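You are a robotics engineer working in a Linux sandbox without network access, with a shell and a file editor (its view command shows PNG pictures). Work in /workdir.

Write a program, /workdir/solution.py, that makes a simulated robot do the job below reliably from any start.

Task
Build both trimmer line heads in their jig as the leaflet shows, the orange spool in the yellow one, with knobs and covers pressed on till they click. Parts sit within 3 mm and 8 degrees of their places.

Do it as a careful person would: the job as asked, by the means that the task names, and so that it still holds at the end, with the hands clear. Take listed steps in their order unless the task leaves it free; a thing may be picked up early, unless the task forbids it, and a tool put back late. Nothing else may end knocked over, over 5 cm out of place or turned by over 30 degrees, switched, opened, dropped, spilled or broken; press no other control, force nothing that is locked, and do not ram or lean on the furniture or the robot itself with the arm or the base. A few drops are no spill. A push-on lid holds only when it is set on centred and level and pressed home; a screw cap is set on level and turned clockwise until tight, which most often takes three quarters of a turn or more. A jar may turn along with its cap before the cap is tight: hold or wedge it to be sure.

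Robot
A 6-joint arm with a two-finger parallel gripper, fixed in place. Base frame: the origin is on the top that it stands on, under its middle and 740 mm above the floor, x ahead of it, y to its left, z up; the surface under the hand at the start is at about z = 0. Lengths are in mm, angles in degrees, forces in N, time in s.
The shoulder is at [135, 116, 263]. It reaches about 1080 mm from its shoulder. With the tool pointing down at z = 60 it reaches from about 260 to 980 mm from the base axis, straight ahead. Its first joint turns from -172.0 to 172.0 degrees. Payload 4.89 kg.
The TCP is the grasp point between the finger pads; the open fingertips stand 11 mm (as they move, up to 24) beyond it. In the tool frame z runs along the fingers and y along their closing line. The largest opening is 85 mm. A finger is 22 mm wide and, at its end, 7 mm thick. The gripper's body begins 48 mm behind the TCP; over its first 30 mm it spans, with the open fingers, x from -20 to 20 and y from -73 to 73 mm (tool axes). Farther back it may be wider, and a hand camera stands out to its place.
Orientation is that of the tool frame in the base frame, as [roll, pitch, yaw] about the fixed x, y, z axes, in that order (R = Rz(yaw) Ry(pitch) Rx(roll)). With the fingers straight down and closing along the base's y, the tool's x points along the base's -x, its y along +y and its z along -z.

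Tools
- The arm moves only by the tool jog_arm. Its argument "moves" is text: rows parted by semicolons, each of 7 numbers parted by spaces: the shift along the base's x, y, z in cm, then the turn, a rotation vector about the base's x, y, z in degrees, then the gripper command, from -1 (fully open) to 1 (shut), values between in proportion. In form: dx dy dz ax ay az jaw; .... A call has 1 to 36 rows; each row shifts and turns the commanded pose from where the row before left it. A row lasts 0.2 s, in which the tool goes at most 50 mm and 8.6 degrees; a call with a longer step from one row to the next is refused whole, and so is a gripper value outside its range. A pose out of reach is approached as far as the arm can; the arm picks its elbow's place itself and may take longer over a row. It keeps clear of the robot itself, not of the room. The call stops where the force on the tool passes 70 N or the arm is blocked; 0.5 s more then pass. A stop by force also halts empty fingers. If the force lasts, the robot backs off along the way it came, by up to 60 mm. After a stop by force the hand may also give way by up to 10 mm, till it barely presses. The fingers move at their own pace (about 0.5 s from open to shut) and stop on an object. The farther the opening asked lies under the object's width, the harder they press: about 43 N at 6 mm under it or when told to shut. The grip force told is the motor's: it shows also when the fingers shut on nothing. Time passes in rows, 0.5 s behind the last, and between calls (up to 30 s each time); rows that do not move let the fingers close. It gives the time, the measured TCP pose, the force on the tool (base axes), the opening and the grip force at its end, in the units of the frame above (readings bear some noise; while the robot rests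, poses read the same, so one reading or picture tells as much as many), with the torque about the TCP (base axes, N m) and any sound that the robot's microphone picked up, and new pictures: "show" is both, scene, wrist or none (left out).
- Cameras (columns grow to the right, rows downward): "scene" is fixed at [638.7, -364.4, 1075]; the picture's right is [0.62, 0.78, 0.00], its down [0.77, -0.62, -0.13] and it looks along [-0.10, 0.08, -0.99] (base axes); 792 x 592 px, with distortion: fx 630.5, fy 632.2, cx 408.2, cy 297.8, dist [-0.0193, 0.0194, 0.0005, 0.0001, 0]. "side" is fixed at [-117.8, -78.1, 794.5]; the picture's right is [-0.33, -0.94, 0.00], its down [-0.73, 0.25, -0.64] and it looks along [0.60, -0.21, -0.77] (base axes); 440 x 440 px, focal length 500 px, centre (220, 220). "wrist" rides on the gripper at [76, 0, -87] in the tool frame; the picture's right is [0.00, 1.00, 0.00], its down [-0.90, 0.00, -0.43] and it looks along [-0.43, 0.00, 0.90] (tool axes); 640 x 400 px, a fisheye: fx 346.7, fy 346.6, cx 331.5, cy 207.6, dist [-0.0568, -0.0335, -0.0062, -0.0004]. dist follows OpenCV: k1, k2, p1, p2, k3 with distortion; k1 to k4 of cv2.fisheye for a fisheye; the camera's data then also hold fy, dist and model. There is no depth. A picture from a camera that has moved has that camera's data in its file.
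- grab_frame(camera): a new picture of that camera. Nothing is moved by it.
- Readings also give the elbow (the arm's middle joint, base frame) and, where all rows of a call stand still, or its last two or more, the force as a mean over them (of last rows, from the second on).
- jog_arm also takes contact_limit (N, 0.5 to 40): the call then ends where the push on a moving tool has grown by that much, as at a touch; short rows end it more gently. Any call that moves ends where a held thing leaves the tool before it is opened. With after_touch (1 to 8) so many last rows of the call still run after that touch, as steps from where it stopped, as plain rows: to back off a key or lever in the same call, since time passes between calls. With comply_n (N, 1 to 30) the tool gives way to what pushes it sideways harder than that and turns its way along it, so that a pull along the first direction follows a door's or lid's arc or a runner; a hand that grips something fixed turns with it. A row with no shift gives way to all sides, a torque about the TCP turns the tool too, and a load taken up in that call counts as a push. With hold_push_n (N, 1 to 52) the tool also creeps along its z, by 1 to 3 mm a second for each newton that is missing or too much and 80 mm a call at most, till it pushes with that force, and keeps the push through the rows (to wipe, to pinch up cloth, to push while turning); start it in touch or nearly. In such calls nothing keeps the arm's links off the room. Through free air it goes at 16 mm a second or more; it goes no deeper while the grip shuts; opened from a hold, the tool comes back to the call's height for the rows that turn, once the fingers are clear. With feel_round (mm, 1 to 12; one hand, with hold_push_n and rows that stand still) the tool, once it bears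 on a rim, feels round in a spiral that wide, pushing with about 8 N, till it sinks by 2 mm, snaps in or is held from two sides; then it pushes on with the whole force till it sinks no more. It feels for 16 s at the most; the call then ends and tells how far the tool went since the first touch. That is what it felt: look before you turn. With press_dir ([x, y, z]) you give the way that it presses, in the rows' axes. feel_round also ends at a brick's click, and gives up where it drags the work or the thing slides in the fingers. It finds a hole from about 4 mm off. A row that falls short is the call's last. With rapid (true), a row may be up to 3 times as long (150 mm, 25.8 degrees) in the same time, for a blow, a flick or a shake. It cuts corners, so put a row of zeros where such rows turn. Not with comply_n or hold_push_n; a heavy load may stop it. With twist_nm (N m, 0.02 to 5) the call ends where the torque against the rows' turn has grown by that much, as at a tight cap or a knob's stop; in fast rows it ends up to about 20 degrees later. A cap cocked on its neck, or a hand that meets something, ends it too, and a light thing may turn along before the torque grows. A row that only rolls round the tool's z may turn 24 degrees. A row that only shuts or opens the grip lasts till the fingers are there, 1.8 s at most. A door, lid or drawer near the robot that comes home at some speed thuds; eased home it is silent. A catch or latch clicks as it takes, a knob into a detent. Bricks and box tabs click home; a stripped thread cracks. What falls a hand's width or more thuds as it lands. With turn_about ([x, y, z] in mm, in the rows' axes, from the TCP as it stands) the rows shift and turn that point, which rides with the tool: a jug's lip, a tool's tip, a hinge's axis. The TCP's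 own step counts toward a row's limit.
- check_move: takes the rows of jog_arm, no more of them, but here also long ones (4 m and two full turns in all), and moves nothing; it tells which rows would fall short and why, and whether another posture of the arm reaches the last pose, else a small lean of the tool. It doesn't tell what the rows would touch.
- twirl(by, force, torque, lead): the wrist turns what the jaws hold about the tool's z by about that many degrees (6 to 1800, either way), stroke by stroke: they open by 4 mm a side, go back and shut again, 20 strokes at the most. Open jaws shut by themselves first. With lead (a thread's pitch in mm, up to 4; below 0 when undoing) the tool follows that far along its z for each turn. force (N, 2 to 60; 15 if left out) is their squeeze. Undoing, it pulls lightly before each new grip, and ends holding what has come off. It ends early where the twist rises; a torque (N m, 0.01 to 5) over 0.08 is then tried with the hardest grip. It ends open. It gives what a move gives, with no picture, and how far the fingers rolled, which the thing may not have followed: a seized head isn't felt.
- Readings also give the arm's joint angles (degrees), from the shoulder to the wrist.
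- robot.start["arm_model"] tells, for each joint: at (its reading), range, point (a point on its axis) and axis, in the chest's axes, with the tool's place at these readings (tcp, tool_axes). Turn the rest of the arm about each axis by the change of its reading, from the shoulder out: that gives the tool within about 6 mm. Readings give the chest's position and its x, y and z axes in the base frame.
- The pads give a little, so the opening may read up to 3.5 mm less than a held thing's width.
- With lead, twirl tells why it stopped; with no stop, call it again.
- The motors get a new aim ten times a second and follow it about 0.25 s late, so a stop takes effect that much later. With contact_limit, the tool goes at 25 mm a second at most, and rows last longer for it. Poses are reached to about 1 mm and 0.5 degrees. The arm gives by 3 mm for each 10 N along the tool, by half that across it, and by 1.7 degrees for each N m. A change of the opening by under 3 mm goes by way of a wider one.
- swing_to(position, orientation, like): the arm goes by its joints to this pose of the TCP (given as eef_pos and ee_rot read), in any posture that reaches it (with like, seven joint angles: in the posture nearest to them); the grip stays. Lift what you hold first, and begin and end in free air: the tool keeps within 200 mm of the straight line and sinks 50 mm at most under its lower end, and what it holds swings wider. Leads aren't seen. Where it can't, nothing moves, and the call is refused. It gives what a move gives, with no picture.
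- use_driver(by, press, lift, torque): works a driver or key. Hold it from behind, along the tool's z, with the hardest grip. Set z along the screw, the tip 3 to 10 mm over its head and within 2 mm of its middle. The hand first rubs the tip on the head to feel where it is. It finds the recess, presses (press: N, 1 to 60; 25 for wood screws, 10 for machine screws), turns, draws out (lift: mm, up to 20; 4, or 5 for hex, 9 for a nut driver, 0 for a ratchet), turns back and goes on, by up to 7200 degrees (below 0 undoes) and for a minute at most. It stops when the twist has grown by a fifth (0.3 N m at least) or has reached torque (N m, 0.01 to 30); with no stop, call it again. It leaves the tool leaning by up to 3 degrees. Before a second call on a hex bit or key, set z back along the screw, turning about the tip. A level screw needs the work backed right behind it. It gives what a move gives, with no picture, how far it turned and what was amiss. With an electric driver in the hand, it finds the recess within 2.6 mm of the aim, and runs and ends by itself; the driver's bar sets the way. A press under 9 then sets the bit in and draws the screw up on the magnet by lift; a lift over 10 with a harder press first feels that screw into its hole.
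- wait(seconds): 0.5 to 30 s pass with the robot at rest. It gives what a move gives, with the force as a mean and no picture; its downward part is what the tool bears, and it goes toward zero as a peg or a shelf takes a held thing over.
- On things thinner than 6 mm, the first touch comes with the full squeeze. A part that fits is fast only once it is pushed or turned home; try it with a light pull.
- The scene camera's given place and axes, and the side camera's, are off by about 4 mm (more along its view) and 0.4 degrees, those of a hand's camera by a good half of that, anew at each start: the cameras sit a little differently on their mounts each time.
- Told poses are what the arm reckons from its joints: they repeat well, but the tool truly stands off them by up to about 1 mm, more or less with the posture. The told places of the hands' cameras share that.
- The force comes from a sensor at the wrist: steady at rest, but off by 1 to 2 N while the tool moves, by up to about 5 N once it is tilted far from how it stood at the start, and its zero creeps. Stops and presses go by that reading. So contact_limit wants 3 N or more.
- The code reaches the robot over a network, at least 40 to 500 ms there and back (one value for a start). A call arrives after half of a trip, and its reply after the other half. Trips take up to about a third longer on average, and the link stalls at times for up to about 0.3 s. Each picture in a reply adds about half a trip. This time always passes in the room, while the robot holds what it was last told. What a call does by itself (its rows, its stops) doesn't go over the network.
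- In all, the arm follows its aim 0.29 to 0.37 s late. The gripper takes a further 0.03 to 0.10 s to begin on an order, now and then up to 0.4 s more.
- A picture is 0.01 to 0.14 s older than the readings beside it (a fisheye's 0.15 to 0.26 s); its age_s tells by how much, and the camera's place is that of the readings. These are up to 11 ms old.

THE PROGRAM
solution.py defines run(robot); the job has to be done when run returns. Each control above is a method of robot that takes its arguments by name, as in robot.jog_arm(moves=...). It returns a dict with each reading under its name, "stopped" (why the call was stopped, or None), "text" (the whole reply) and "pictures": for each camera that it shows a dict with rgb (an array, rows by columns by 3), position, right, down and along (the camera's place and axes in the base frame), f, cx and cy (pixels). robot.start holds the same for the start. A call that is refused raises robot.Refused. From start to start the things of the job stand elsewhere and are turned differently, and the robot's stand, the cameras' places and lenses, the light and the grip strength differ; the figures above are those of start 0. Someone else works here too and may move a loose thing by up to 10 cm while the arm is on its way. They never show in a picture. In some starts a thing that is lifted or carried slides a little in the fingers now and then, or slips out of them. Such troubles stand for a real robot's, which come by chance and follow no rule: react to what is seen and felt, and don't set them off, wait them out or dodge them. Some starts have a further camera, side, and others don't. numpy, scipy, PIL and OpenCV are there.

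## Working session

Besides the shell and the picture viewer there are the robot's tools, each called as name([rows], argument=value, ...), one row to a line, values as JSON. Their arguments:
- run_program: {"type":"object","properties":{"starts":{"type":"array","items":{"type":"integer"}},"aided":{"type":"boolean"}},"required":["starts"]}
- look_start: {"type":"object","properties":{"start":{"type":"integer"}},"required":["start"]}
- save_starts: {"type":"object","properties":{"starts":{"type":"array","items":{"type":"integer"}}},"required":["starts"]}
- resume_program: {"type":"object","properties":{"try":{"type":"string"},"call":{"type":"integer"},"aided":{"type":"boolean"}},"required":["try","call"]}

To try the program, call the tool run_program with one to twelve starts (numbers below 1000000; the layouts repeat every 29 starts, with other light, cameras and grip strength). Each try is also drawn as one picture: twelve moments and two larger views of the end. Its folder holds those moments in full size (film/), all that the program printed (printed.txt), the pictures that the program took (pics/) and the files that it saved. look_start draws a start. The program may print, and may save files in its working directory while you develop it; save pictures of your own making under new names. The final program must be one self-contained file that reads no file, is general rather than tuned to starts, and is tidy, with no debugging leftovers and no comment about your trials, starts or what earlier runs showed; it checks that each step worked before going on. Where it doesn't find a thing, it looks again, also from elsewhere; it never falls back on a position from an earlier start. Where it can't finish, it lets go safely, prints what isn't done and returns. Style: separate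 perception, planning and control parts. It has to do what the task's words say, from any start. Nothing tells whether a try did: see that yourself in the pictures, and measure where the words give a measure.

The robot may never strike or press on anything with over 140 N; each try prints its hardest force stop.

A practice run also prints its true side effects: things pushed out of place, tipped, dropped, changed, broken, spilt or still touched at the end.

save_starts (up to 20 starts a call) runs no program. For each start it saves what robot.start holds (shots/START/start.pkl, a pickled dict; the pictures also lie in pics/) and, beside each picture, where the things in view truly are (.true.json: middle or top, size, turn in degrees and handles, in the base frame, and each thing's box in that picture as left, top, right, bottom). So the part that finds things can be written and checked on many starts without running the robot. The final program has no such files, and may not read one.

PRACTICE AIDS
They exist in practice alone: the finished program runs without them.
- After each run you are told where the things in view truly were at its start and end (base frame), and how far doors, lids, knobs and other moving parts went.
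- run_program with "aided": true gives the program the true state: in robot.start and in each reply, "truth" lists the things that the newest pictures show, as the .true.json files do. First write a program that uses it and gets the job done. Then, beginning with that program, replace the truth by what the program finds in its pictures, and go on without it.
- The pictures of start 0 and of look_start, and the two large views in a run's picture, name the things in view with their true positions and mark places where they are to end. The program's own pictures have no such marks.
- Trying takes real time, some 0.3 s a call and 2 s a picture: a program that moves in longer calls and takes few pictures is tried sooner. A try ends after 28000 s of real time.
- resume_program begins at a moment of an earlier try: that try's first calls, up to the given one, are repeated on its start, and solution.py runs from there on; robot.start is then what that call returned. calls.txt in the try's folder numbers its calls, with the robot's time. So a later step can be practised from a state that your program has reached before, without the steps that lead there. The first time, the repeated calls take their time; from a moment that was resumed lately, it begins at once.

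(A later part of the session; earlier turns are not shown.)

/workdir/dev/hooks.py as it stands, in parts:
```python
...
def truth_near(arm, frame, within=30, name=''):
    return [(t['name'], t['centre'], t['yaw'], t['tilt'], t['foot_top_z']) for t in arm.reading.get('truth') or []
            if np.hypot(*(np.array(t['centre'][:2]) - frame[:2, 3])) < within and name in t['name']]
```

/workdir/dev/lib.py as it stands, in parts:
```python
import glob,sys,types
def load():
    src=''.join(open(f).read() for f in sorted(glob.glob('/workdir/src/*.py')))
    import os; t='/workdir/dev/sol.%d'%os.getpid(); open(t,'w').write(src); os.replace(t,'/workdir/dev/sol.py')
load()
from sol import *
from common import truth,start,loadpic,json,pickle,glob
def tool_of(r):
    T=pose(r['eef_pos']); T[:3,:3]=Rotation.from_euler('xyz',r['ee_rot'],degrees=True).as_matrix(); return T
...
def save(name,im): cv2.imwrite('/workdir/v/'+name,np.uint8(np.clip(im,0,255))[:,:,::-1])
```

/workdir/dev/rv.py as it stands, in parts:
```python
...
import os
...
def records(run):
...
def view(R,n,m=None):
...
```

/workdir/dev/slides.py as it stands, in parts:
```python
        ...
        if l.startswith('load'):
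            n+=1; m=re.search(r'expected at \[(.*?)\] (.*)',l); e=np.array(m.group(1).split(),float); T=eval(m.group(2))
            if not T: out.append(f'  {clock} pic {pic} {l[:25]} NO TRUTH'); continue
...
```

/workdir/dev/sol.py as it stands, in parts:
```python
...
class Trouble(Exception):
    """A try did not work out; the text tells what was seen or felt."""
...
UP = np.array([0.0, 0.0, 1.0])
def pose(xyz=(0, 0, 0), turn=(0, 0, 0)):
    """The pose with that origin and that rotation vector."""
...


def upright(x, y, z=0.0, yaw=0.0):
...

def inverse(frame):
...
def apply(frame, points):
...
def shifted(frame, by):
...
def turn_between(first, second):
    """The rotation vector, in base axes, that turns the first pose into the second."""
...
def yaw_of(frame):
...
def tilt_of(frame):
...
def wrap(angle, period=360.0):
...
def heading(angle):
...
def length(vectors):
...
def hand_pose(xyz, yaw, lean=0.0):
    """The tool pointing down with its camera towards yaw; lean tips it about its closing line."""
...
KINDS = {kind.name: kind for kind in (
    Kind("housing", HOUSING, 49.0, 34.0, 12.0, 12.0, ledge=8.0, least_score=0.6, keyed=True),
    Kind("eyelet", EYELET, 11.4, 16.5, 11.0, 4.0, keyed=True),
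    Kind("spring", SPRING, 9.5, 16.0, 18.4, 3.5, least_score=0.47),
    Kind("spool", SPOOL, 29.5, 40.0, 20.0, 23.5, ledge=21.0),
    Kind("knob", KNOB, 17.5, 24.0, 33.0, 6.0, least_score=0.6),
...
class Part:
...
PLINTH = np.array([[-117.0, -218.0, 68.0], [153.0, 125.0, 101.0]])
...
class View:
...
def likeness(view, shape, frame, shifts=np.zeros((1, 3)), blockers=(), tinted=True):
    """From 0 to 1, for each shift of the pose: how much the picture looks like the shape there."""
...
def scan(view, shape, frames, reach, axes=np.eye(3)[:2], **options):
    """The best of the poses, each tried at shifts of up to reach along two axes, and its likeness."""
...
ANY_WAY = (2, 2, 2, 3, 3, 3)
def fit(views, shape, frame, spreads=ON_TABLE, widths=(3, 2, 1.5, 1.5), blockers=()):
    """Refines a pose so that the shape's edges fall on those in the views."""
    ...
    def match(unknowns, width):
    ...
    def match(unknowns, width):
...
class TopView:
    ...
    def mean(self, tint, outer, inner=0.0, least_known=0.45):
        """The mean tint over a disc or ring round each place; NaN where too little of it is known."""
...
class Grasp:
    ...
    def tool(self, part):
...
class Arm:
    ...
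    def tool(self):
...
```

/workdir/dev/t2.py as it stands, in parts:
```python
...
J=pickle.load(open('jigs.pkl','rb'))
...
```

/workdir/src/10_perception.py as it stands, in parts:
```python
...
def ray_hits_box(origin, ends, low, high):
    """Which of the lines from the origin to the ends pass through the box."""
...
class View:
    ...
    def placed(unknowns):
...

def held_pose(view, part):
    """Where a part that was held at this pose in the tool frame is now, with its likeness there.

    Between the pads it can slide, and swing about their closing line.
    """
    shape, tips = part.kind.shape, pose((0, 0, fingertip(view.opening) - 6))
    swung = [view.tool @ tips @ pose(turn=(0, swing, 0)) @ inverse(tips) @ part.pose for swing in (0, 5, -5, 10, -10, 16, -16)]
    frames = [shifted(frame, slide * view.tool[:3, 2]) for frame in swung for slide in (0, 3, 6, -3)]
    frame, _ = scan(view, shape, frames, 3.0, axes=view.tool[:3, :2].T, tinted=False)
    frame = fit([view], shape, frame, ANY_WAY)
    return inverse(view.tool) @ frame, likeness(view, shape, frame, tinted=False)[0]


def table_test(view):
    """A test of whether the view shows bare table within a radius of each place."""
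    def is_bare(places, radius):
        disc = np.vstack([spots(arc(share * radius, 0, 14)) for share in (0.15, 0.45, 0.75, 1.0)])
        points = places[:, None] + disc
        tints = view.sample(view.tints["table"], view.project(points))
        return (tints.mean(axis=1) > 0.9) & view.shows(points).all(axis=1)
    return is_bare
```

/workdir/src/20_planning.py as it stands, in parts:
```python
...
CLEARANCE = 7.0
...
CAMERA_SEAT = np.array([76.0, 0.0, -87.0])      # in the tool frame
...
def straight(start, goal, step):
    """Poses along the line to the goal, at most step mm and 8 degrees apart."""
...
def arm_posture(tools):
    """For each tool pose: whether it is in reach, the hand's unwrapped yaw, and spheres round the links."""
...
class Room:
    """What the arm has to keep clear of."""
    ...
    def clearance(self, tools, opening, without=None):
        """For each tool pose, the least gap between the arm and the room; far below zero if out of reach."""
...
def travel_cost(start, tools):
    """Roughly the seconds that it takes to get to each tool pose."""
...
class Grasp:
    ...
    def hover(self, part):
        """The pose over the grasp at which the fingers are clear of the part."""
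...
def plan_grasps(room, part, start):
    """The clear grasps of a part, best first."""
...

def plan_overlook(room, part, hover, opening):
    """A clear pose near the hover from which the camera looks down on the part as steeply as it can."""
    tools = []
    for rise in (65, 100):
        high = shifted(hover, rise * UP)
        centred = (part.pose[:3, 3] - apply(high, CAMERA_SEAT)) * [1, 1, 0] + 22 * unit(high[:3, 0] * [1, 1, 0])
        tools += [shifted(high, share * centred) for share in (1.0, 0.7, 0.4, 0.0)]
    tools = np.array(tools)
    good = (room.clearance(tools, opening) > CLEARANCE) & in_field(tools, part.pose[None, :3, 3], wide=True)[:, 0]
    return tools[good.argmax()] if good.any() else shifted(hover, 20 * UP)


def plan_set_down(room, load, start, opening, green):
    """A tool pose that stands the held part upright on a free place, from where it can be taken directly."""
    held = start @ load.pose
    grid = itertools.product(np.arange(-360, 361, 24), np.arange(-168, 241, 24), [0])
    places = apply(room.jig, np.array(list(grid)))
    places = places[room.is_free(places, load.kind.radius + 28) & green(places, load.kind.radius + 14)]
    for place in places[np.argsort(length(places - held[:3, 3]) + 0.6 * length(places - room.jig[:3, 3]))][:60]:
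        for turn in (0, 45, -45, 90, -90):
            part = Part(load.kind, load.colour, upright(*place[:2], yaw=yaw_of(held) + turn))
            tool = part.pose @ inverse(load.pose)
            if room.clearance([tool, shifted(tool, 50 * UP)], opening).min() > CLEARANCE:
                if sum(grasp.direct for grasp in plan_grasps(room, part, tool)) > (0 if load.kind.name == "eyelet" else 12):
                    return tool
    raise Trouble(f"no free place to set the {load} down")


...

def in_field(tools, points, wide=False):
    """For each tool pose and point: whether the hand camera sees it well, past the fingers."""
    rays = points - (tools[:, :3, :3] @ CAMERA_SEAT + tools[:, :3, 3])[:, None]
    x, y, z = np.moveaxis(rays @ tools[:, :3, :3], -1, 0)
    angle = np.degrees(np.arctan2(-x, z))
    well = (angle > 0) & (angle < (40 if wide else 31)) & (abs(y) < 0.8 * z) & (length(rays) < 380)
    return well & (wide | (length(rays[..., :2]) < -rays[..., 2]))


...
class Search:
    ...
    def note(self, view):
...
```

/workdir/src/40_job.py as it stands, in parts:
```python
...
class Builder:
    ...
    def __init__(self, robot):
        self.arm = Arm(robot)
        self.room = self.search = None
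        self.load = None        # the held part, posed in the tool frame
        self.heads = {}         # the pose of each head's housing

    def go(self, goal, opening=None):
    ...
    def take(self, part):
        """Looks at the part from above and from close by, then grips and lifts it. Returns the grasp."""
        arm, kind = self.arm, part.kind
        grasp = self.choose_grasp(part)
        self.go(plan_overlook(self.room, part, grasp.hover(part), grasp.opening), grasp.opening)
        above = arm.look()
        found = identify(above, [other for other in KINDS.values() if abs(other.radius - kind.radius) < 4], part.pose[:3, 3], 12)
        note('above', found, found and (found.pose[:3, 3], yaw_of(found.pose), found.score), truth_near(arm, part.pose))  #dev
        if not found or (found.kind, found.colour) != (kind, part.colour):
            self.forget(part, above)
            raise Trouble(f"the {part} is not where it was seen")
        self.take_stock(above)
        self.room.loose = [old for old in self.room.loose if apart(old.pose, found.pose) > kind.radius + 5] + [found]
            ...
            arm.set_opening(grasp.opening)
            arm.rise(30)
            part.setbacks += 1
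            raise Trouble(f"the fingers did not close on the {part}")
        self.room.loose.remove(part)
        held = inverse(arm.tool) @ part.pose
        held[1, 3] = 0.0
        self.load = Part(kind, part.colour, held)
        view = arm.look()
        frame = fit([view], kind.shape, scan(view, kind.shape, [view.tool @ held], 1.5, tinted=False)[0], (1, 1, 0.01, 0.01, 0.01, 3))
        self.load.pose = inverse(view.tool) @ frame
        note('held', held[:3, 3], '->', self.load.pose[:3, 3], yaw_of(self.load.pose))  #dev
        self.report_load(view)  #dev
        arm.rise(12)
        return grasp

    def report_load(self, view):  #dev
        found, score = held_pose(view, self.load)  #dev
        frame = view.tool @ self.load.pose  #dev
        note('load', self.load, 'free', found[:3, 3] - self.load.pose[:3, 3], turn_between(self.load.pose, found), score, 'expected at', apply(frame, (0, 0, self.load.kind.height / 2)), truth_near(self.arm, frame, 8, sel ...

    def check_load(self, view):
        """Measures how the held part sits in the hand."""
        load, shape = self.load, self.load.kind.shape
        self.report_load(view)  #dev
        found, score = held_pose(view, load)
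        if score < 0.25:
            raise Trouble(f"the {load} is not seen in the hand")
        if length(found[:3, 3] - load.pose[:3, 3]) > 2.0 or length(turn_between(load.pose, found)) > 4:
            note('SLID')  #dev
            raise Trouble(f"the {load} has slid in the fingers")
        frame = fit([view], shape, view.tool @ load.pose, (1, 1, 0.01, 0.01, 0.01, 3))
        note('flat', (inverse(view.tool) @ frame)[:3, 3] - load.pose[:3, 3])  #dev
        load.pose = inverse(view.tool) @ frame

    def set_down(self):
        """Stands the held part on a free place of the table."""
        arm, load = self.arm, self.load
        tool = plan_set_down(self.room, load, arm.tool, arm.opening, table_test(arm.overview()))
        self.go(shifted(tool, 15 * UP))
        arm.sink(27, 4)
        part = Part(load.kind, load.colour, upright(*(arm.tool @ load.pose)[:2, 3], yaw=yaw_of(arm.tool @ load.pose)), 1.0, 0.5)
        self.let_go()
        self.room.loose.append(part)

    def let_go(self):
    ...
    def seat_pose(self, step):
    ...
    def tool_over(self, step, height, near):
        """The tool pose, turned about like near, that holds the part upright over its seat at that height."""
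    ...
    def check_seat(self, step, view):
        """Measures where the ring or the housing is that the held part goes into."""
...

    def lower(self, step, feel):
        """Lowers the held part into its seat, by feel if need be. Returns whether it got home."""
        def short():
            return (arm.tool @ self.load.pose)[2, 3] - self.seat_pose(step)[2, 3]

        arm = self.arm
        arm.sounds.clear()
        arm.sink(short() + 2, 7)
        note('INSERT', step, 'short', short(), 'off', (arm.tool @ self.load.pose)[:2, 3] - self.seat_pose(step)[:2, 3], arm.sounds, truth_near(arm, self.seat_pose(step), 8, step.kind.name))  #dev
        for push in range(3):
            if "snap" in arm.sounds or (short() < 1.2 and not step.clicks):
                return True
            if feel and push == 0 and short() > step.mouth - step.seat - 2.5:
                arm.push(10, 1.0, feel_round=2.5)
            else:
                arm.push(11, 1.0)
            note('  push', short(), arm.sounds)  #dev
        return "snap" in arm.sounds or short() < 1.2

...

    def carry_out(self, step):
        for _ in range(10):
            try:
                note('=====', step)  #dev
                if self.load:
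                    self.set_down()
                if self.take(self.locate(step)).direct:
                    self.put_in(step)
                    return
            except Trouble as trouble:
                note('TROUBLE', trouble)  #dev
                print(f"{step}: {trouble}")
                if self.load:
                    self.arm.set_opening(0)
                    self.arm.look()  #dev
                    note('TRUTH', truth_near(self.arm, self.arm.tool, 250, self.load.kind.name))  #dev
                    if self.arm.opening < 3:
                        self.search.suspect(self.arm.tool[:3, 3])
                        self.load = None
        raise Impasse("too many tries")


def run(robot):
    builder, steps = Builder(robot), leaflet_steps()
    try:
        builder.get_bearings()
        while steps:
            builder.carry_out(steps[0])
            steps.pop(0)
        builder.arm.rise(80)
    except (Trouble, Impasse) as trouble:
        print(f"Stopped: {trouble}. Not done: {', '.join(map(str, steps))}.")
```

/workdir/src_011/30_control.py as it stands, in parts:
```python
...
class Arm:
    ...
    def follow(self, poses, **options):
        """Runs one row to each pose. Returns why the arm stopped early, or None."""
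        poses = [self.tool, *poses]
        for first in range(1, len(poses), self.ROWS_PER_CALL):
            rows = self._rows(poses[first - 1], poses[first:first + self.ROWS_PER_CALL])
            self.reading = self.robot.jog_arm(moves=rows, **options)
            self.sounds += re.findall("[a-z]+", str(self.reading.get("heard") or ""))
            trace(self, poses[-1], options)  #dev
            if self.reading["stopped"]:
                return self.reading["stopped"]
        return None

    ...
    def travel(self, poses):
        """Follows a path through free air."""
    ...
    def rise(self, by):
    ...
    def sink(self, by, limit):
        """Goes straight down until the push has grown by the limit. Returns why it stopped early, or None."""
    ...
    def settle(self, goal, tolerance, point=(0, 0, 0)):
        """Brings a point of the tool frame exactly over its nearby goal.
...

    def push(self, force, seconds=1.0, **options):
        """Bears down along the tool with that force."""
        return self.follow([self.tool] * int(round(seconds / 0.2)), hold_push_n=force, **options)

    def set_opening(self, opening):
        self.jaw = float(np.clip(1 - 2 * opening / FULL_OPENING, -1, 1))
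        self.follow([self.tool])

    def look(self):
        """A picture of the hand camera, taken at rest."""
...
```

```bash
cd /workdir && grep -n -B8 -A40 "left the tool" runs/012_start8/log.txt | grep -v "settle\|stock" | sed 's/F \[[^]]*\]//' | cut -c1-260 | head -50; grep -E "^PLACED eyelet" runs/012_start8/log.txt | cut -c1-200; grep -m3 -A3 -B6 "^   > 145.90" runs/012_start6/log.txt | cut -c1-200
```

```text
967-   > 801.20 [476.6, -130.3, 28.7] [179.8, -0.3, 90.0]  o 24.40 0.00 {'contact_limit': 5}  
968-   > 802.40 [476.6, -130.3, 28.6] [179.8, -0.3, 90.0]  o 11.20 34.90   
969-   > 803.40 [476.6, -130.3, 28.6] [179.8, -0.3, 90.0]  o 11.20 34.70   {'pic': 137}
970-held [ 0.45  0.   28.48] -> [ 0.45  0.06 28.48] 90.79
971-load eyelet free [ 2.24  0.1  -2.77] [-0.41  0.81  0.38] 0.66 expected at [ 476.76 -129.7     8.38] [('line eyelet', [477.0, -130.0, 8.0], -180.0, 0, [0.0, 17.0])]
972-   > 804.60 [476.9, -130.1, 40.6] [179.8, -0.3, 90.0]  o 11.20 34.90   
973-   > 806.60 [471.2, -250.7, 84.9] [179.7, -0.3, 90.6]  o 0.00 25.70   
974:   > 807.40 [471.3, -250.4, 84.9] [179.7, -0.1, 90.6]  o 0.00 25.90  stopped in row 1: the held thing left the tool; the commanded pose is now the measured one {'pic': 138}
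975-load eyelet free [-3. -3. -0.] [0. 0. 0.] 0.00 expected at [ 471.49 -249.86   64.67] []
976-TROUBLE the eyelet is not seen in the hand
977-   > 808.50 [471.3, -250.4, 84.9] [179.7, -0.1, 90.6]  o 0.00 25.80   
978-   > 809.60 [471.3, -250.4, 84.9] [179.7, -0.1, 90.6]  o 0.00 26.00   {'pic': 139}
979-TRUTH [('line eyelet', [528.0, -250.0, 31.0], -179.0, 0, [23.0, 40.0]), ('line eyelet', [606.0, -250.0, 31.0], 179.0, 0, [23.0, 40.0]), ('line eyelet', [475.0, -129.0, 8.0], -175.0, 180, [0.0, 17.0])]
980-===== eyelet of the red head
981-grasp eyelet Grasp(yaw=270, lean=0, width=11.0, direct=True)
982-   > 812.80 [177.2, -472.7, 114.1] [-179.9, -0.1, 72.7]  o 23.90 0.10   
983-   > 813.80 [177.6, -472.5, 114.1] [-179.8, 0.0, 72.7]  o 23.90 0.10   {'pic': 140}
984-above eyelet (array([ 193.76, -421.21,   -0.  ]), np.float64(162.7550374795784), 0.8887377278845449) [('line eyelet', [194.0, -421.0, 8.0], -17.0, 0, [0.0, 17.0])]
986-grasp eyelet Grasp(yaw=270, lean=0, width=11.0, direct=True)
987-   > 816.00 [194.1, -420.7, 50.8] [179.8, -0.2, 72.7]  o 23.90 0.00   
988-   > 817.00 [194.0, -421.1, 50.7] [179.8, -0.2, 72.7]  o 23.90 0.00   {'pic': 141}
989-near [ 194.26 -421.21   -0.  ] 0.67 [('line eyelet', [194.0, -421.0, 8.0], -17.0, 0, [0.0, 17.0])]
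990-two [ 193.95 -421.17   -0.02] 163.25
992-   > 818.50 [193.7, -421.7, 49.5] [-179.8, 0.0, 73.2]  o 23.90 0.10   
994-   > 820.90 [193.8, -421.7, 29.0] [-179.8, 0.0, 73.2]  o 23.90 0.00 {'contact_limit': 5}  
995-   > 822.10 [193.9, -421.7, 29.0] [-179.8, 0.0, 73.2]  o 11.70 34.50   
996-   > 823.10 [193.9, -421.7, 29.0] [-179.8, 0.0, 73.2]  o 11.70 34.60   {'pic': 142}
997-held [ 0.52  0.   29.02] -> [ 0.34  0.4  29.02] -90.40
998-load eyelet free [-3.67 -0.23  2.93] [-0.41 -5.06 -1.97] 0.42 expected at [ 194.29 -421.46    8.23] [('line eyelet', [194.0, -421.0, 8.0], -17.0, 0, [0.0, 17.0])]
999-   > 824.20 [193.8, -421.3, 40.5] [-179.8, 0.0, 73.2]  o 11.70 34.90   
1000-   > 827.50 [471.1, -250.2, 85.7] [-179.8, 0.3, 89.1]  o 11.20 34.70   
1001-   > 828.50 [470.9, -250.5, 85.8] [-179.8, 0.3, 89.1]  o 11.20 34.70   {'pic': 143}
1002-load eyelet free [-3.3  -0.15  3.19] [ 0.15 -4.46  1.04] 0.62 expected at [ 471.2  -250.27   65.02] [('line eyelet', [471.0, -250.0, 65.0], -1.0, 0, [57.0, 73.0])]
1003-SLID
1004-TROUBLE the eyelet has slid in the fingers
1005-   > 829.60 [470.9, -250.4, 85.8] [-179.8, 0.3, 89.1]  o 11.20 34.90   
1006-   > 830.60 [470.9, -250.5, 85.8] [-179.8, 0.3, 89.1]  o 11.20 34.60   {'pic': 144}
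1007-TRUTH [('line eyelet', [528.0, -250.0, 31.0], -179.0, 0, [23.0, 40.0]), ('line eyelet', [606.0, -250.0, 31.0], 179.0, 0, [23.0, 40.0]), ('line eyelet', [475.0, -129.0, 8.0], -175.0, 180, [0.0, 17.0]), ('line eyelet', [471.0, -250.0, 65.0], -1.0, 0, [57.0,
1008-===== eyelet of the red head
1009-   > 833.10 [500.0, -130.2, 44.1] [179.8, -0.1, 89.6]  o 11.20 34.80   
1010-   > 835.20 [500.3, -130.3, 29.1] [179.9, 0.0, 89.6]  o 11.20 34.80 {'contact_limit': 4} stopped in row 7: the force on the tool changed by as much as was asked; the commanded pose now lies on the ro 
1011-   > 836.80 [500.2, -130.3, 29.0] [179.9, -0.1, 89.1]  o 19.20 0.00   
1012-   > 838.00 [499.8, -130.2, 47.0] [179.9, -0.1, 89.1]  o 19.20 0.10   
1013-grasp eyelet Grasp(yaw=270, lean=0, width=11.0, direct=True)
1014-   > 839.80 [500.5, -184.3, 115.2] [-179.9, 0.0, 90.2]  o 24.40 0.10   
PLACED eyelet of the yellow head [-0.34  0.07  0.  ] -0.78 [0.59] [] [('line eyelet', [606.0, -250.0, 31.0], 179.0, 0, [23.0, 40.0])]
PLACED eyelet of the yellow head [ 0.18  0.14 -0.  ] 0.35 [0.57] [] [('line eyelet', [528.0, -250.0, 31.0], -179.0, 0, [23.0, 40.0])]
PLACED eyelet of the red head [ 0.1  0.5 -0. ] 1.56 [0.69] [] []
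PLACED eyelet of the red head [ 0.04 -0.52  0.  ] 1.21 [0.69] [] [('line eyelet', [393.0, -250.0, 31.0], -180.0, 180, [23.0, 40.0])]
   > 141.20 [643.7, -299.8, 28.6] [-180.0, 0.1, 89.3] F [0.54, 0.62, 0.45] o 11.70 32.30   
   > 142.20 [643.7, -299.8, 28.6] [-180.0, 0.1, 89.3] F [0.53, 0.58, 0.57] o 11.70 33.50   {'pic': 30}
held [ 0.03  0.   28.36] -> [ 0.29 -0.3  28.36] 90.46
load eyelet free [-3.58  0.18  2.92] [-0.26 -4.66  0.06] 0.65 expected at [ 643.4  -299.55    8.49] [('line eyelet', [643.0, -300.0, 8.0], -1.0, 0, [0.0, 17.0])]
   > 143.20 [643.4, -299.7, 40.7] [-179.9, 0.0, 89.2] F [0.5, 0.3, -0.3] o 11.70 33.20   
   > 145.00 [558.8, -300.8, 84.4] [-179.9, 0.3, 90.3] F [0.6, 0.3, -0.2] o 11.30 32.60   
   > 145.90 [559.2, -301.1, 84.3] [-179.9, 0.3, 90.3] F [0.59, 0.3, -0.33] o 11.30 32.50   {'pic': 31}
load eyelet free [-1.95  0.57  3.12] [-0.23 -3.84 -0.82] 0.50 expected at [ 558.86 -300.93   64.19] [('line eyelet', [558.0, -301.0, 62.0], 0.0, 0, [54.0, 70.0])]
SLID
TROUBLE the eyelet has slid in the fingers
```

```bash
cd /workdir && grep -B4 -m2 "^above None" runs/012_start5/log.txt | sed 's/F \[[^]]*\]//' | cut -c1-160; cd dev; cat > t11.py <<'EOF'
from rv import *
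ims=[]
for a in sys.argv[1:]:
    run,n=a.split(':'); R=records(run); v=view(R,int(n)); ims.append(v.rgb)
if len(ims)%2: ims.append(ims[0]*0)
save('a.png',np.vstack([np.hstack(ims[i:i+2]) for i in range(0,len(ims),2)]))
EOF
python3 t11.py 012_start5:16 012_start5:17 012_start8:166 012_start8:137 && echo ok
```

```text
  stock eyelet [ 276.15 -261.73] 0.84 0.86 [('line eyelet', [276.0, -262.0, 8.0], 165.0, 0, [0.0, 17.0])]
grasp red housing Grasp(yaw=90, lean=36, width=12.0, direct=False)
   > 86.70 [198.6, -70.7, 132.5] [-179.8, -36.0, 133.5]  o 25.20 0.00   
   > 87.70 [198.8, -70.8, 132.5] [-179.7, -36.0, 133.6]  o 25.20 0.00   {'pic': 17}
above None None [('red housing', [202.0, -74.0, 17.0], -136.0, 0, [0.0, 34.0])]
--
  stock eyelet [ 275.18 -261.43] 0.80 0.99 [('line eyelet', [276.0, -262.0, 8.0], 165.0, 0, [0.0, 17.0])]
grasp red housing Grasp(yaw=90, lean=36, width=12.0, direct=False)
   > 93.10 [198.7, -70.4, 132.1] [-179.9, -36.0, 133.3]  o 24.80 0.00   
   > 94.00 [198.9, -70.4, 132.1] [-179.8, -36.0, 133.3]  o 24.80 0.00   {'pic': 19}
above None None [('red housing', [202.0, -74.0, 17.0], -136.0, 0, [0.0, 34.0])]
ok
```

View /workdir/v/a.png

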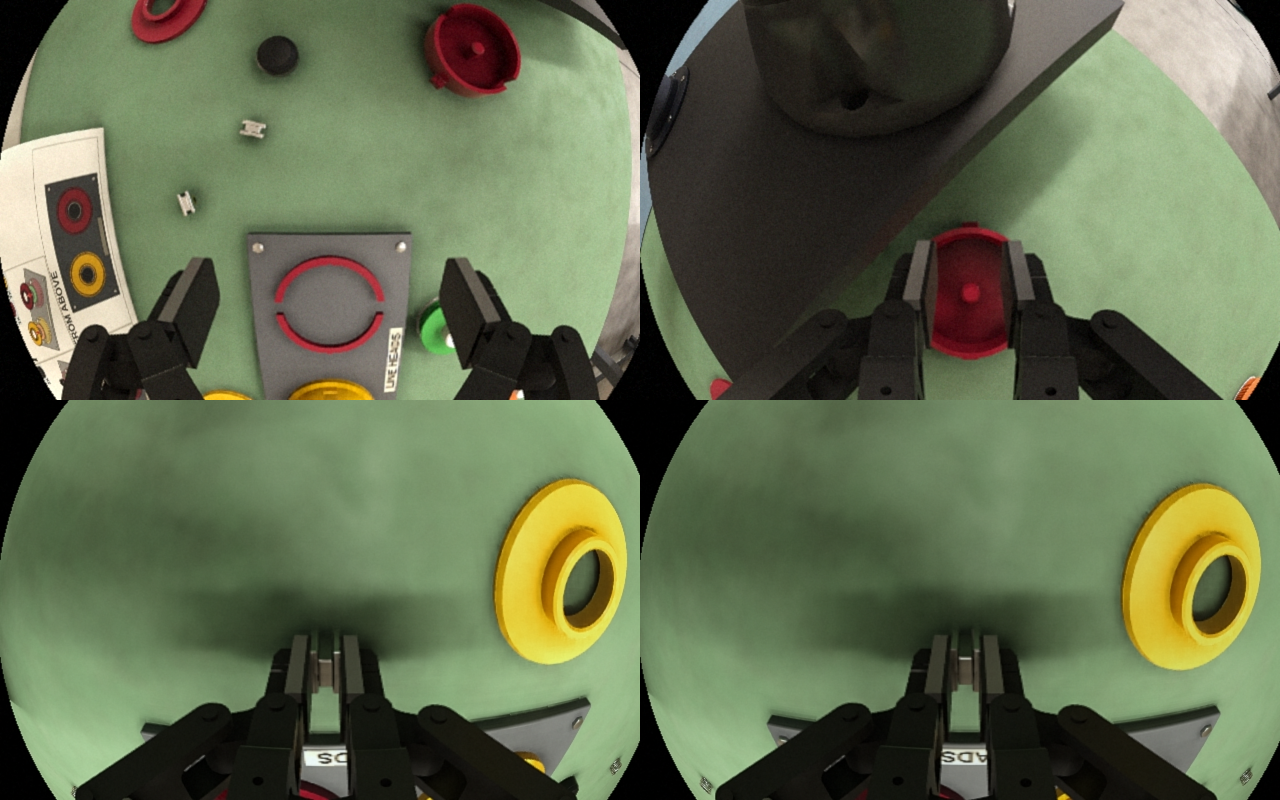

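```bash
cd /workdir/dev && cat > t12.py <<'EOF'
from rv import *
import collections
def pairs(run):
    pic=0; base=None; out=[]
    L=open(f'/workdir/runs/{run}/log.txt').read().split('\n')
    for i,l in enumerate(L):
        m=re.search(r"'pic': (\d+)",l)
        if m: pic=int(m.group(1))
        if l.startswith('held'):
            m=re.match(r'held \[(.*?)\] -> \[(.*?)\] (\S+)',l)
            kind=[k for k in KINDS if k in L[i+1][:22]][0]
            base=(kind,pic,pose(np.array(m.group(1).split(),float),(0,0,float(m.group(3))))@pose(turn=(180,0,0))); first=True; continue
        if l.startswith('load') and base and pic!=base[1] and first:
            first=False
            if 'NO' not in l and not l.endswith('[]'): out.append((*base,pic))
    return out
if __name__=='__main__':
    D=collections.defaultdict(list)
    for run in sys.argv[1:]:
        R=records(run)
        for kind,p0,held,p1 in pairs(run):
            sh=KINDS[kind].shape; res=[]
            for p in (p0,p1):
                v=view(R,p); e=v.tool@held
                turns=range(-8,9,2) if kind=='housing' else [0]
                f,s=scan(v,sh,[e@pose(turn=(0,0,t)) for t in turns],2.5,tinted=False)
                f=fit([v],sh,f,(1,1,.01,.01,.01,3)); fr=fit([v],sh,f,ANY_WAY)
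                res.append((inverse(v.tool)@f,inverse(v.tool)@fr,likeness(v,sh,f,tinted=False)[0]))
                held=res[0][0]
            (a,af,sa),(b,bf,sb)=res
            D[kind].append((run,p1,*(b[:2,3]-a[:2,3]),turn_between(a,b)[2],bf[2,3]-af[2,3],length(turn_between(af,bf)[:2]),sa,sb))
    for k,v in D.items():
        A=np.array([r[2:] for r in v]); print(k,len(A),'dx dy dyaw dz dtilt s0 s1'); print('  mean',A.mean(0),'\n  sd  ',A.std(0),'\n  min ',A.min(0),'\n  max ',A.max(0))
        for r in v:
            if abs(r[2])>0.6 or abs(r[3])>0.6 or (k in('housing','eyelet') and abs(r[4])>1.5): print('    ',r[0],r[1],np.array(r[2:]))
EOF
time python3 t12.py 012_start{0,1,2,4,5,6,7,8}
```

```text
housing 16 dx dy dyaw dz dtilt s0 s1
  mean [0.02 0.04 0.35 0.06 0.27 0.66 0.65] 
  sd   [0.12 0.06 1.07 0.5  0.19 0.03 0.04] 
  min  [-0.05 -0.02 -0.14 -0.71  0.05  0.62  0.58] 
  max  [0.46 0.23 4.43 1.75 0.77 0.72 0.72]
     012_start8 14 [0.46 0.23 4.43 1.75 0.09 0.69 0.66]
eyelet 100 dx dy dyaw dz dtilt s0 s1
  mean [0.   0.11 0.01 0.14 0.96 0.59 0.52] 
  sd   [0.43 0.38 0.75 0.42 0.63 0.09 0.08] 
  min  [-2.95 -0.74 -1.77 -1.2   0.1   0.36  0.34] 
  max  [1.47 3.   1.48 1.28 3.41 0.77 0.71]
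     012_start0 41 [-0.07  0.72 -0.33 -0.2   0.61  0.59  0.49]
     012_start0 46 [ 0.04 -0.74 -0.22 -0.03  0.42  0.42  0.57]
     012_start0 56 [-0.01 -0.68 -0.39  0.12  0.99  0.48  0.54]
     012_start0 62 [ 0.94  0.04  0.01 -0.47  1.26  0.62  0.5 ]
     012_start1 40 [-0.03  0.13 -1.62  0.54  0.49  0.53  0.4 ]
     012_start1 60 [-1.06  0.17 -1.46  1.28  2.25  0.66  0.41]
     012_start2 30 [ 0.61 -0.06  0.82 -1.2   2.58  0.54  0.71]
     012_start4 53 [-1.06  0.59 -0.31  0.26  0.4   0.71  0.5 ]
     012_start4 63 [-2.95  3.   -0.85  0.11  0.82  0.61  0.41]
     012_start6 31 [ 1.47  0.47 -0.83  0.17  0.73  0.6   0.47]
     012_start6 56 [ 0.2   0.18 -1.58  0.92  3.41  0.53  0.45]
     012_start7 42 [ 0.53  0.78 -0.43 -0.98  1.96  0.6   0.49]
     012_start7 78 [-0.12  0.32 -1.77 -0.64  1.62  0.47  0.4 ]
spring 8 dx dy dyaw dz dtilt s0 s1
  mean [ 0.07 -0.03  0.   -0.11  0.86  0.63  0.62] 
  sd   [0.22 0.4  0.   0.43 0.42 0.03 0.02] 
  min  [-0.16 -0.61 -0.   -1.    0.25  0.6   0.58] 
  max  [0.52 0.58 0.   0.39 1.62 0.68 0.64]
     012_start0 136 [ 0.22 -0.61 -0.   -0.13  0.69  0.6   0.64]
spool 4 dx dy dyaw dz dtilt s0 s1
  mean [ 0.05  0.07 -0.   -0.28  0.18  0.64  0.67] 
  sd   [0.11 0.05 0.   0.11 0.06 0.02 0.02] 
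  min  [-0.11  0.01 -0.01 -0.41  0.11  0.62  0.65] 
  max  [ 0.17  0.15 -0.   -0.11  0.28  0.67  0.7 ]
knob 20 dx dy dyaw dz dtilt s0 s1
  mean [ 0.08 -0.    0.   -0.17  1.16  0.47  0.5 ] 
  sd   [0.09 0.08 0.   0.17 0.54 0.03 0.04] 
  min  [-0.07 -0.15 -0.   -0.53  0.11  0.42  0.45] 
  max  [0.26 0.23 0.   0.12 2.62 0.55 0.55]
real	0m25.736s
user	0m21.225s
sys	0m1.399s
```

```bash
cd /workdir && python3 - <<'EOF'
p='src/10_perception.py'; s=open(p).read()
a=s.index('def held_pose'); b=s.index('def table_test')
s=s[:a]+'''def held_pose(view, part):
    """Where in the tool frame the held part is, if it hangs as deep and as level as it did; and its likeness there."""
    shape, frame = part.kind.shape, view.tool @ part.pose
    turns = range(-12, 13, 2) if part.kind.name == "housing" else [0]      # its round post may turn in the fingers
    across = np.outer((1, 0.2), (1, 1, 1)) * (Rotation.from_euler("z", yaw_of(view.tool), degrees=True).as_matrix().T[:2])
    frame, _ = scan(view, shape, [frame @ pose(turn=(0, 0, turn)) for turn in turns], 3.0, across, tinted=False)
    frame = fit([view], shape, frame, (1, 1, 0.01, 0.01, 0.01, 3 if len(turns) > 1 else 0.01))
    return inverse(view.tool) @ frame, likeness(view, shape, frame, tinted=False)[0]


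'''+s[b:]
open(p,'w').write(s)

p='src/20_planning.py'; s=open(p).read()
a=s.index('def plan_overlook'); b=s.index('def plan_set_down')
s=s[:a]+s[b:]
s=s.replace('''def in_field(tools, points, wide=False):
    """For each tool pose and point: whether the hand camera sees it well, past the fingers."""
    rays = points - (tools[:, :3, :3] @ CAMERA_SEAT + tools[:, :3, 3])[:, None]
    x, y, z = np.moveaxis(rays @ tools[:, :3, :3], -1, 0)
    angle = np.degrees(np.arctan2(-x, z))
    well = (angle > 0) & (angle < (40 if wide else 31)) & (abs(y) < 0.8 * z) & (length(rays) < 380)
    return well & (wide | (length(rays[..., :2]) < -rays[..., 2]))
''','''def in_field(tools, points):
    """For each tool pose and point: whether the hand camera sees it well, past the fingers."""
    rays = points - (tools[:, :3, :3] @ CAMERA_SEAT + tools[:, :3, 3])[:, None]
    x, y, z = np.moveaxis(rays @ tools[:, :3, :3], -1, 0)
    angle = np.degrees(np.arctan2(-x, z))
    return (angle > 0) & (angle < 31) & (abs(y) < 0.8 * z) & (length(rays) < 380) & (length(rays[..., :2]) < -rays[..., 2])


def plan_view(room, point, near, opening):
    """A clear tool pose, not far from near, from which the camera looks steeply down on the point."""
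    tools, costs = [], []
    for turn, lean, angle, distance in itertools.product(range(-150, 181, 30), (0, 12, 24, 36, -12), (7, 18), (205, 245)):
        tool = hand_pose((0, 0, 0), yaw_of(near) + turn, lean)
        ray = apply(tool @ pose(turn=(0, -angle, 0)), distance * UP)
        tools.append(shifted(tool, point - ray - apply(tool, CAMERA_SEAT)))
        costs.append(abs(angle - lean) / 6 + angle / 8 + distance / 20)
    tools = np.array(tools)
    eyes = tools[:, :3, :3] @ CAMERA_SEAT + tools[:, :3, 3]
    hidden = sum(ray_hits_box(point + 42 * heading(side), eyes, *PLINTH) for side in range(0, 360, 90))
    costs = costs + travel_cost(near, tools) + 3 * hidden + 1000 * (room.clearance(tools, opening) < CLEARANCE)
    if costs.min() > 1000:
        raise Trouble("there is no clear viewpoint")
    return tools[costs.argmin()]
''')
open(p,'w').write(s)

p='src/30_control.py'; s=open(p).read()
s=s.replace('''            self.reading = self.robot.jog_arm(moves=rows, **options)
''','''            try:
                self.reading = self.robot.jog_arm(moves=rows, **options)
            except self.robot.Refused as refusal:
                raise Trouble(f"the robot refused a move: {refusal}") from refusal
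''')
a=s.index('    def push(self'); b=s.index('    def set_opening')
s=s[:a]+'''    def push(self, force, **options):
        """Bears down along the tool with that force for a second."""
        self.follow([self.tool] * 5, hold_push_n=force, **options)

    def jiggle(self, force):
        """Bears down with that force while the hand goes round a tiny circle and rocks about the upright."""
        start = self.tool
        turned = shifted(start, -start[:3, 3])
        circle = [pose(start[:3, 3] + 1.5 * heading(angle), np.sin(np.radians(2 * angle + 45)) * UP) @ turned
                  for angle in range(0, 405, 45)]
        self.follow([start, start, *circle, start, start], hold_push_n=force)

'''+s[b:]
open(p,'w').write(s)

p='src/40_job.py'; s=open(p).read()
s=s.replace("self.go(plan_overlook(self.room, part, grasp.hover(part), grasp.opening), grasp.opening)","self.go(plan_view(self.room, part.pose[:3, 3], grasp.hover(part), grasp.opening), grasp.opening)")
a=s.index("        view = arm.look()\n        frame = fit([view], kind.shape, scan("); b=s.index("    def set_down(self):")
s=s[:a]+'''        view = arm.look()
        self.first_sight, _ = held_pose(view, self.load)
        note('held', held[:3, 3], '->', self.first_sight[:3, 3], yaw_of(self.first_sight))  #dev
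        if kind.name in ("eyelet", "spring"):       # little of them shows between the fingers
            self.load.pose = shifted(held, np.clip(self.first_sight[0, 3] - held[0, 3], -0.6, 0.6) * np.array([0.5, 0, 0]))
        else:
            self.load.pose = self.first_sight
        if kind.name == "eyelet":                   # the pads square it up
            self.load.pose = self.load.pose @ pose(turn=(0, 0, wrap(yaw_of(self.load.pose), 90)))
        self.report_load(view)  #dev
        arm.rise(12)
        return grasp

    def report_load(self, view):  #dev
        frame = view.tool @ self.load.pose  #dev
        note('load', self.load, yaw_of(self.load.pose), 'expected at', apply(frame, (0, 0, self.load.kind.height / 2)), truth_near(self.arm, frame, 8, self.load.kind.name))  #dev

    def has_slid(self, view):
        """Whether the held part no longer sits in the hand as it did when it was gripped."""
        load = self.load
        self.report_load(view)  #dev
        if self.arm.opening < 3:
            raise Trouble(f"the {load} has slipped out")
        found, score = held_pose(view, load)
        slide, turn = length(found[:3, 3] - self.first_sight[:3, 3]), length(turn_between(self.first_sight, found))
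        note('flat', found[:3, 3] - self.first_sight[:3, 3], turn, score)  #dev
        return slide > 1.0 or turn > 1.0 or score < 0.3

'''+s[b:]
a=s.index("    def lower(self"); b=s.index("    def carry_out(self")
s=s[:a]+'''    def is_home(self, step, pushed):
        """Whether the held part has got home: by the click, by the depth, and by sight where that may deceive."""
        arm, seat, shape = self.arm, self.seat_pose(step), step.kind.shape
        frame = arm.tool @ self.load.pose
        note('INSERT', step, 'short', frame[2, 3] - seat[2, 3], 'off', frame[:2, 3] - seat[:2, 3], arm.sounds, truth_near(arm, seat, 8, step.kind.name))  #dev
        if step.clicks:
            return "snap" in arm.sounds
        if step.kind.name == "housing":             # it may wedge askew
            frame = fit([arm.look()], shape, frame, ANY_WAY, widths=(6, 4, 3, 2, 1.5, 1.5))
            note('   seen', frame[2, 3] - seat[2, 3], tilt_of(frame))  #dev
            return frame[2, 3] - seat[2, 3] < 0.6 and tilt_of(frame) < 1.0
        if pushed:                                  # it may have slid up in the fingers
            frame = fit([arm.look()], shape, frame, (0.03, 0.03, 4, 0.01, 0.01, 0.01), widths=(6, 4, 3, 2, 1.5))
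            note('   seen', frame[2, 3] - seat[2, 3])  #dev
        return frame[2, 3] - seat[2, 3] < 1.2

    def lower(self, step, feel):
        """Lowers the held part into its seat, by feel if need be. Returns whether it got home."""
        def height():
            return (arm.tool @ self.load.pose)[2, 3] - self.heads[step.head][2, 3]

        arm = self.arm
        arm.sounds.clear()
        arm.sink(height() - step.seat + 2, 7)
        for pushes in range(3):
            if self.is_home(step, pushes > 0):
                return True
            if step.clicks and pushes != 1:
                arm.push(11)
            elif feel and pushes == 0 and height() > step.mouth - 2.5:
                arm.push(9, feel_round=2.5)
            else:
                arm.jiggle(7)
        return self.is_home(step, True)

    def put_in(self, step, wary):
        """Carries the held part to its seat and lets go of it there. If wary, one that has slid is not put in."""
        arm, room = self.arm, self.room
        seat = self.seat_pose(step)
        yaws = (0, 180) if not step.kind.keyed else (yaw_of(arm.tool) - yaw_of(arm.tool @ self.load.pose) + np.array([0, 180]))
        tools = np.array([self.tool_over(step, step.mouth + 10, hand_pose(seat[:3, 3], yaw_of(seat) + yaw)) for yaw in yaws])
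        self.go(tools[np.argmin(travel_cost(arm.tool, tools) + 100 * ~arm_posture(tools)[0])])
        for attempt in range(3):
            view = arm.look()
            if self.has_slid(view) and wary:
                raise Trouble(f"the {self.load} does not sit in the fingers as it did")
            self.check_seat(step, view)
            arm.settle(self.tool_over(step, step.mouth + 3, arm.tool), step.play, self.load.pose[:3, 3])
            if self.lower(step, feel=attempt > 0):
                break
            arm.travel(straight(arm.tool, self.tool_over(step, step.mouth + 8, arm.tool), 8))
        else:
            raise Trouble("it does not go into its seat")
        part = Part(step.kind, step.colour, arm.tool @ self.load.pose)
        self.let_go()
        view = arm.look()
        seat = self.seat_pose(step)
        blockers = [(other.kind.shape, other.pose) for other in room.placed]
        turn = wrap(yaw_of(part.pose) - yaw_of(seat), 180) if step.kind.keyed else 0.0
        part.pose = fit([view], step.kind.shape, seat @ pose(turn=(0, 0, turn)), blockers=blockers)
        note('PLACED', step, (inverse(seat) @ part.pose)[:3, 3], yaw_of(inverse(seat) @ part.pose), likeness(view, step.kind.shape, part.pose, blockers=blockers, tinted=False), arm.sounds, truth_near(arm, seat, 8, step.kind.name))  #dev
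        room.placed.append(part)
        if step.kind.name == "housing":
            self.heads[step.head] = part.pose

'''+s[b:]
s=s.replace('''        for _ in range(10):
            try:''','''        for attempt in range(10):
            try:''').replace("self.put_in(step)\n","self.put_in(step, wary=attempt % 3 != 2)\n")
s=s.replace('''                print(f"{step}: {trouble}")
''','')
s=s.replace("Not done: {', '.join(map(str, steps))}.","Not done: {steps[0]}.")
s=s.replace("        self.heads = {}         # the pose","        self.first_sight = None  # that pose, as the camera saw it when the part was gripped\n        self.heads = {}         # the pose")
open(p,'w').write(s)
EOF
cd dev && python3 - <<'EOF'
from lib import *
# the pads square an eyelet up: check the sign
for yaw in (90.8,-89.2,89.0):
    h=pose((0.3,0,28),(0,0,yaw))@pose(turn=(180,0,0)); print(yaw_of(h@pose(turn=(0,0,wrap(yaw_of(h),90)))))
from t2 import *
j,L=J[5]; r=Room(j,L); P=Part(KINDS['housing'],'red',upright(202,-74,yaw=-136)); r.loose=[P]
g=plan_grasps(r,P,hand_pose((400,-200,150),180))[0]; T=plan_view(r,P.pose[:3,3],g.hover(P),25); print(g,T[:3,3],Rotation.from_matrix(T[:3,:3]).as_euler('xyz',degrees=True),apply(T,CAMERA_SEAT))
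P=Part(KINDS['knob'],'',upright(702,-74)); r.loose=[P]
g=plan_grasps(r,P,hand_pose((400,-200,150),180))[0]; t=time.time(); T=plan_view(r,P.pose[:3,3],g.hover(P),25); print(g,T[:3,3],Rotation.from_matrix(T[:3,:3]).as_euler('xyz',degrees=True),apply(T,CAMERA_SEAT),time.time()-t)
EOF
cd .. && sed -i "s/m=re.search(r'expected at/m=re.search(r'expected at/" dev/slides.py && dev/build.sh dev
cat > dev/summ.py <<'EOF'
import re,sys,glob,numpy as np
# one short report per run: troubles, repeated insertions, odd placings
for f in sorted(sum([glob.glob(f'/workdir/runs/{a}*/log.txt') for a in sys.argv[1:]],[])):
    L=open(f).read().split('\n'); step=''; n=0; out=[]; clock=0; pic=0; placed=0
    for l in L:
        if l.startswith('   >'):
            clock=l.split()[1]; m=re.search(r"'pic': (\d+)",l); pic=m.group(1) if m else pic
            m=re.search(r"'heard': '(.*?)'",l)
            if m and m.group(1)!='snap': out.append(f'  {clock} heard {m.group(1)}')
        if l.startswith('====='): step=l[6:].replace(' of the','').replace(' head',''); n=0
        if l.startswith('INSERT'): n+=1
        if l.startswith(('TROUBLE','TRUTH','FOUND')): out.append(f'  {clock} p{pic} {step}: {l[:230]}')
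        if l.startswith('PLACED'):
            placed+=1; m=re.match(r'PLACED .*? \[(.*?)\] (\S+) \[(.*?)\] (\[.*?\]) (.*)',l); off=np.array(m.group(1).split(),float); sc=float(m.group(3)); T=eval(m.group(5))
            if n>1 or np.hypot(*off[:2])>1.2 or sc<0.35 or any(2<t[3]<178 for t in T): out.append(f'  {clock} p{pic} {step}: {n} checks, off {off[:2]} score {sc} {[t[1:4] for t in T]}')
    print(f.split('/')[-2],'placed',placed,'t',clock); 
    if out: print('\n'.join(out[:16]))
EOF
```

```text
90.0
-90.0
90.0
Grasp(yaw=270, lean=36, width=12.0, direct=False) [ 240.53388198 -113.9030029    93.48654886] [180. -24. 134.] [216.88537225 -89.4142542  203.87698855]
Grasp(yaw=225, lean=0, width=33.0, direct=True) [754.40921866 -21.59078134 103.31978334] [-180.  -12. -135.] [714.63382543 -61.36617457 204.21991311] 0.017130374908447266
1470 solution.py
```

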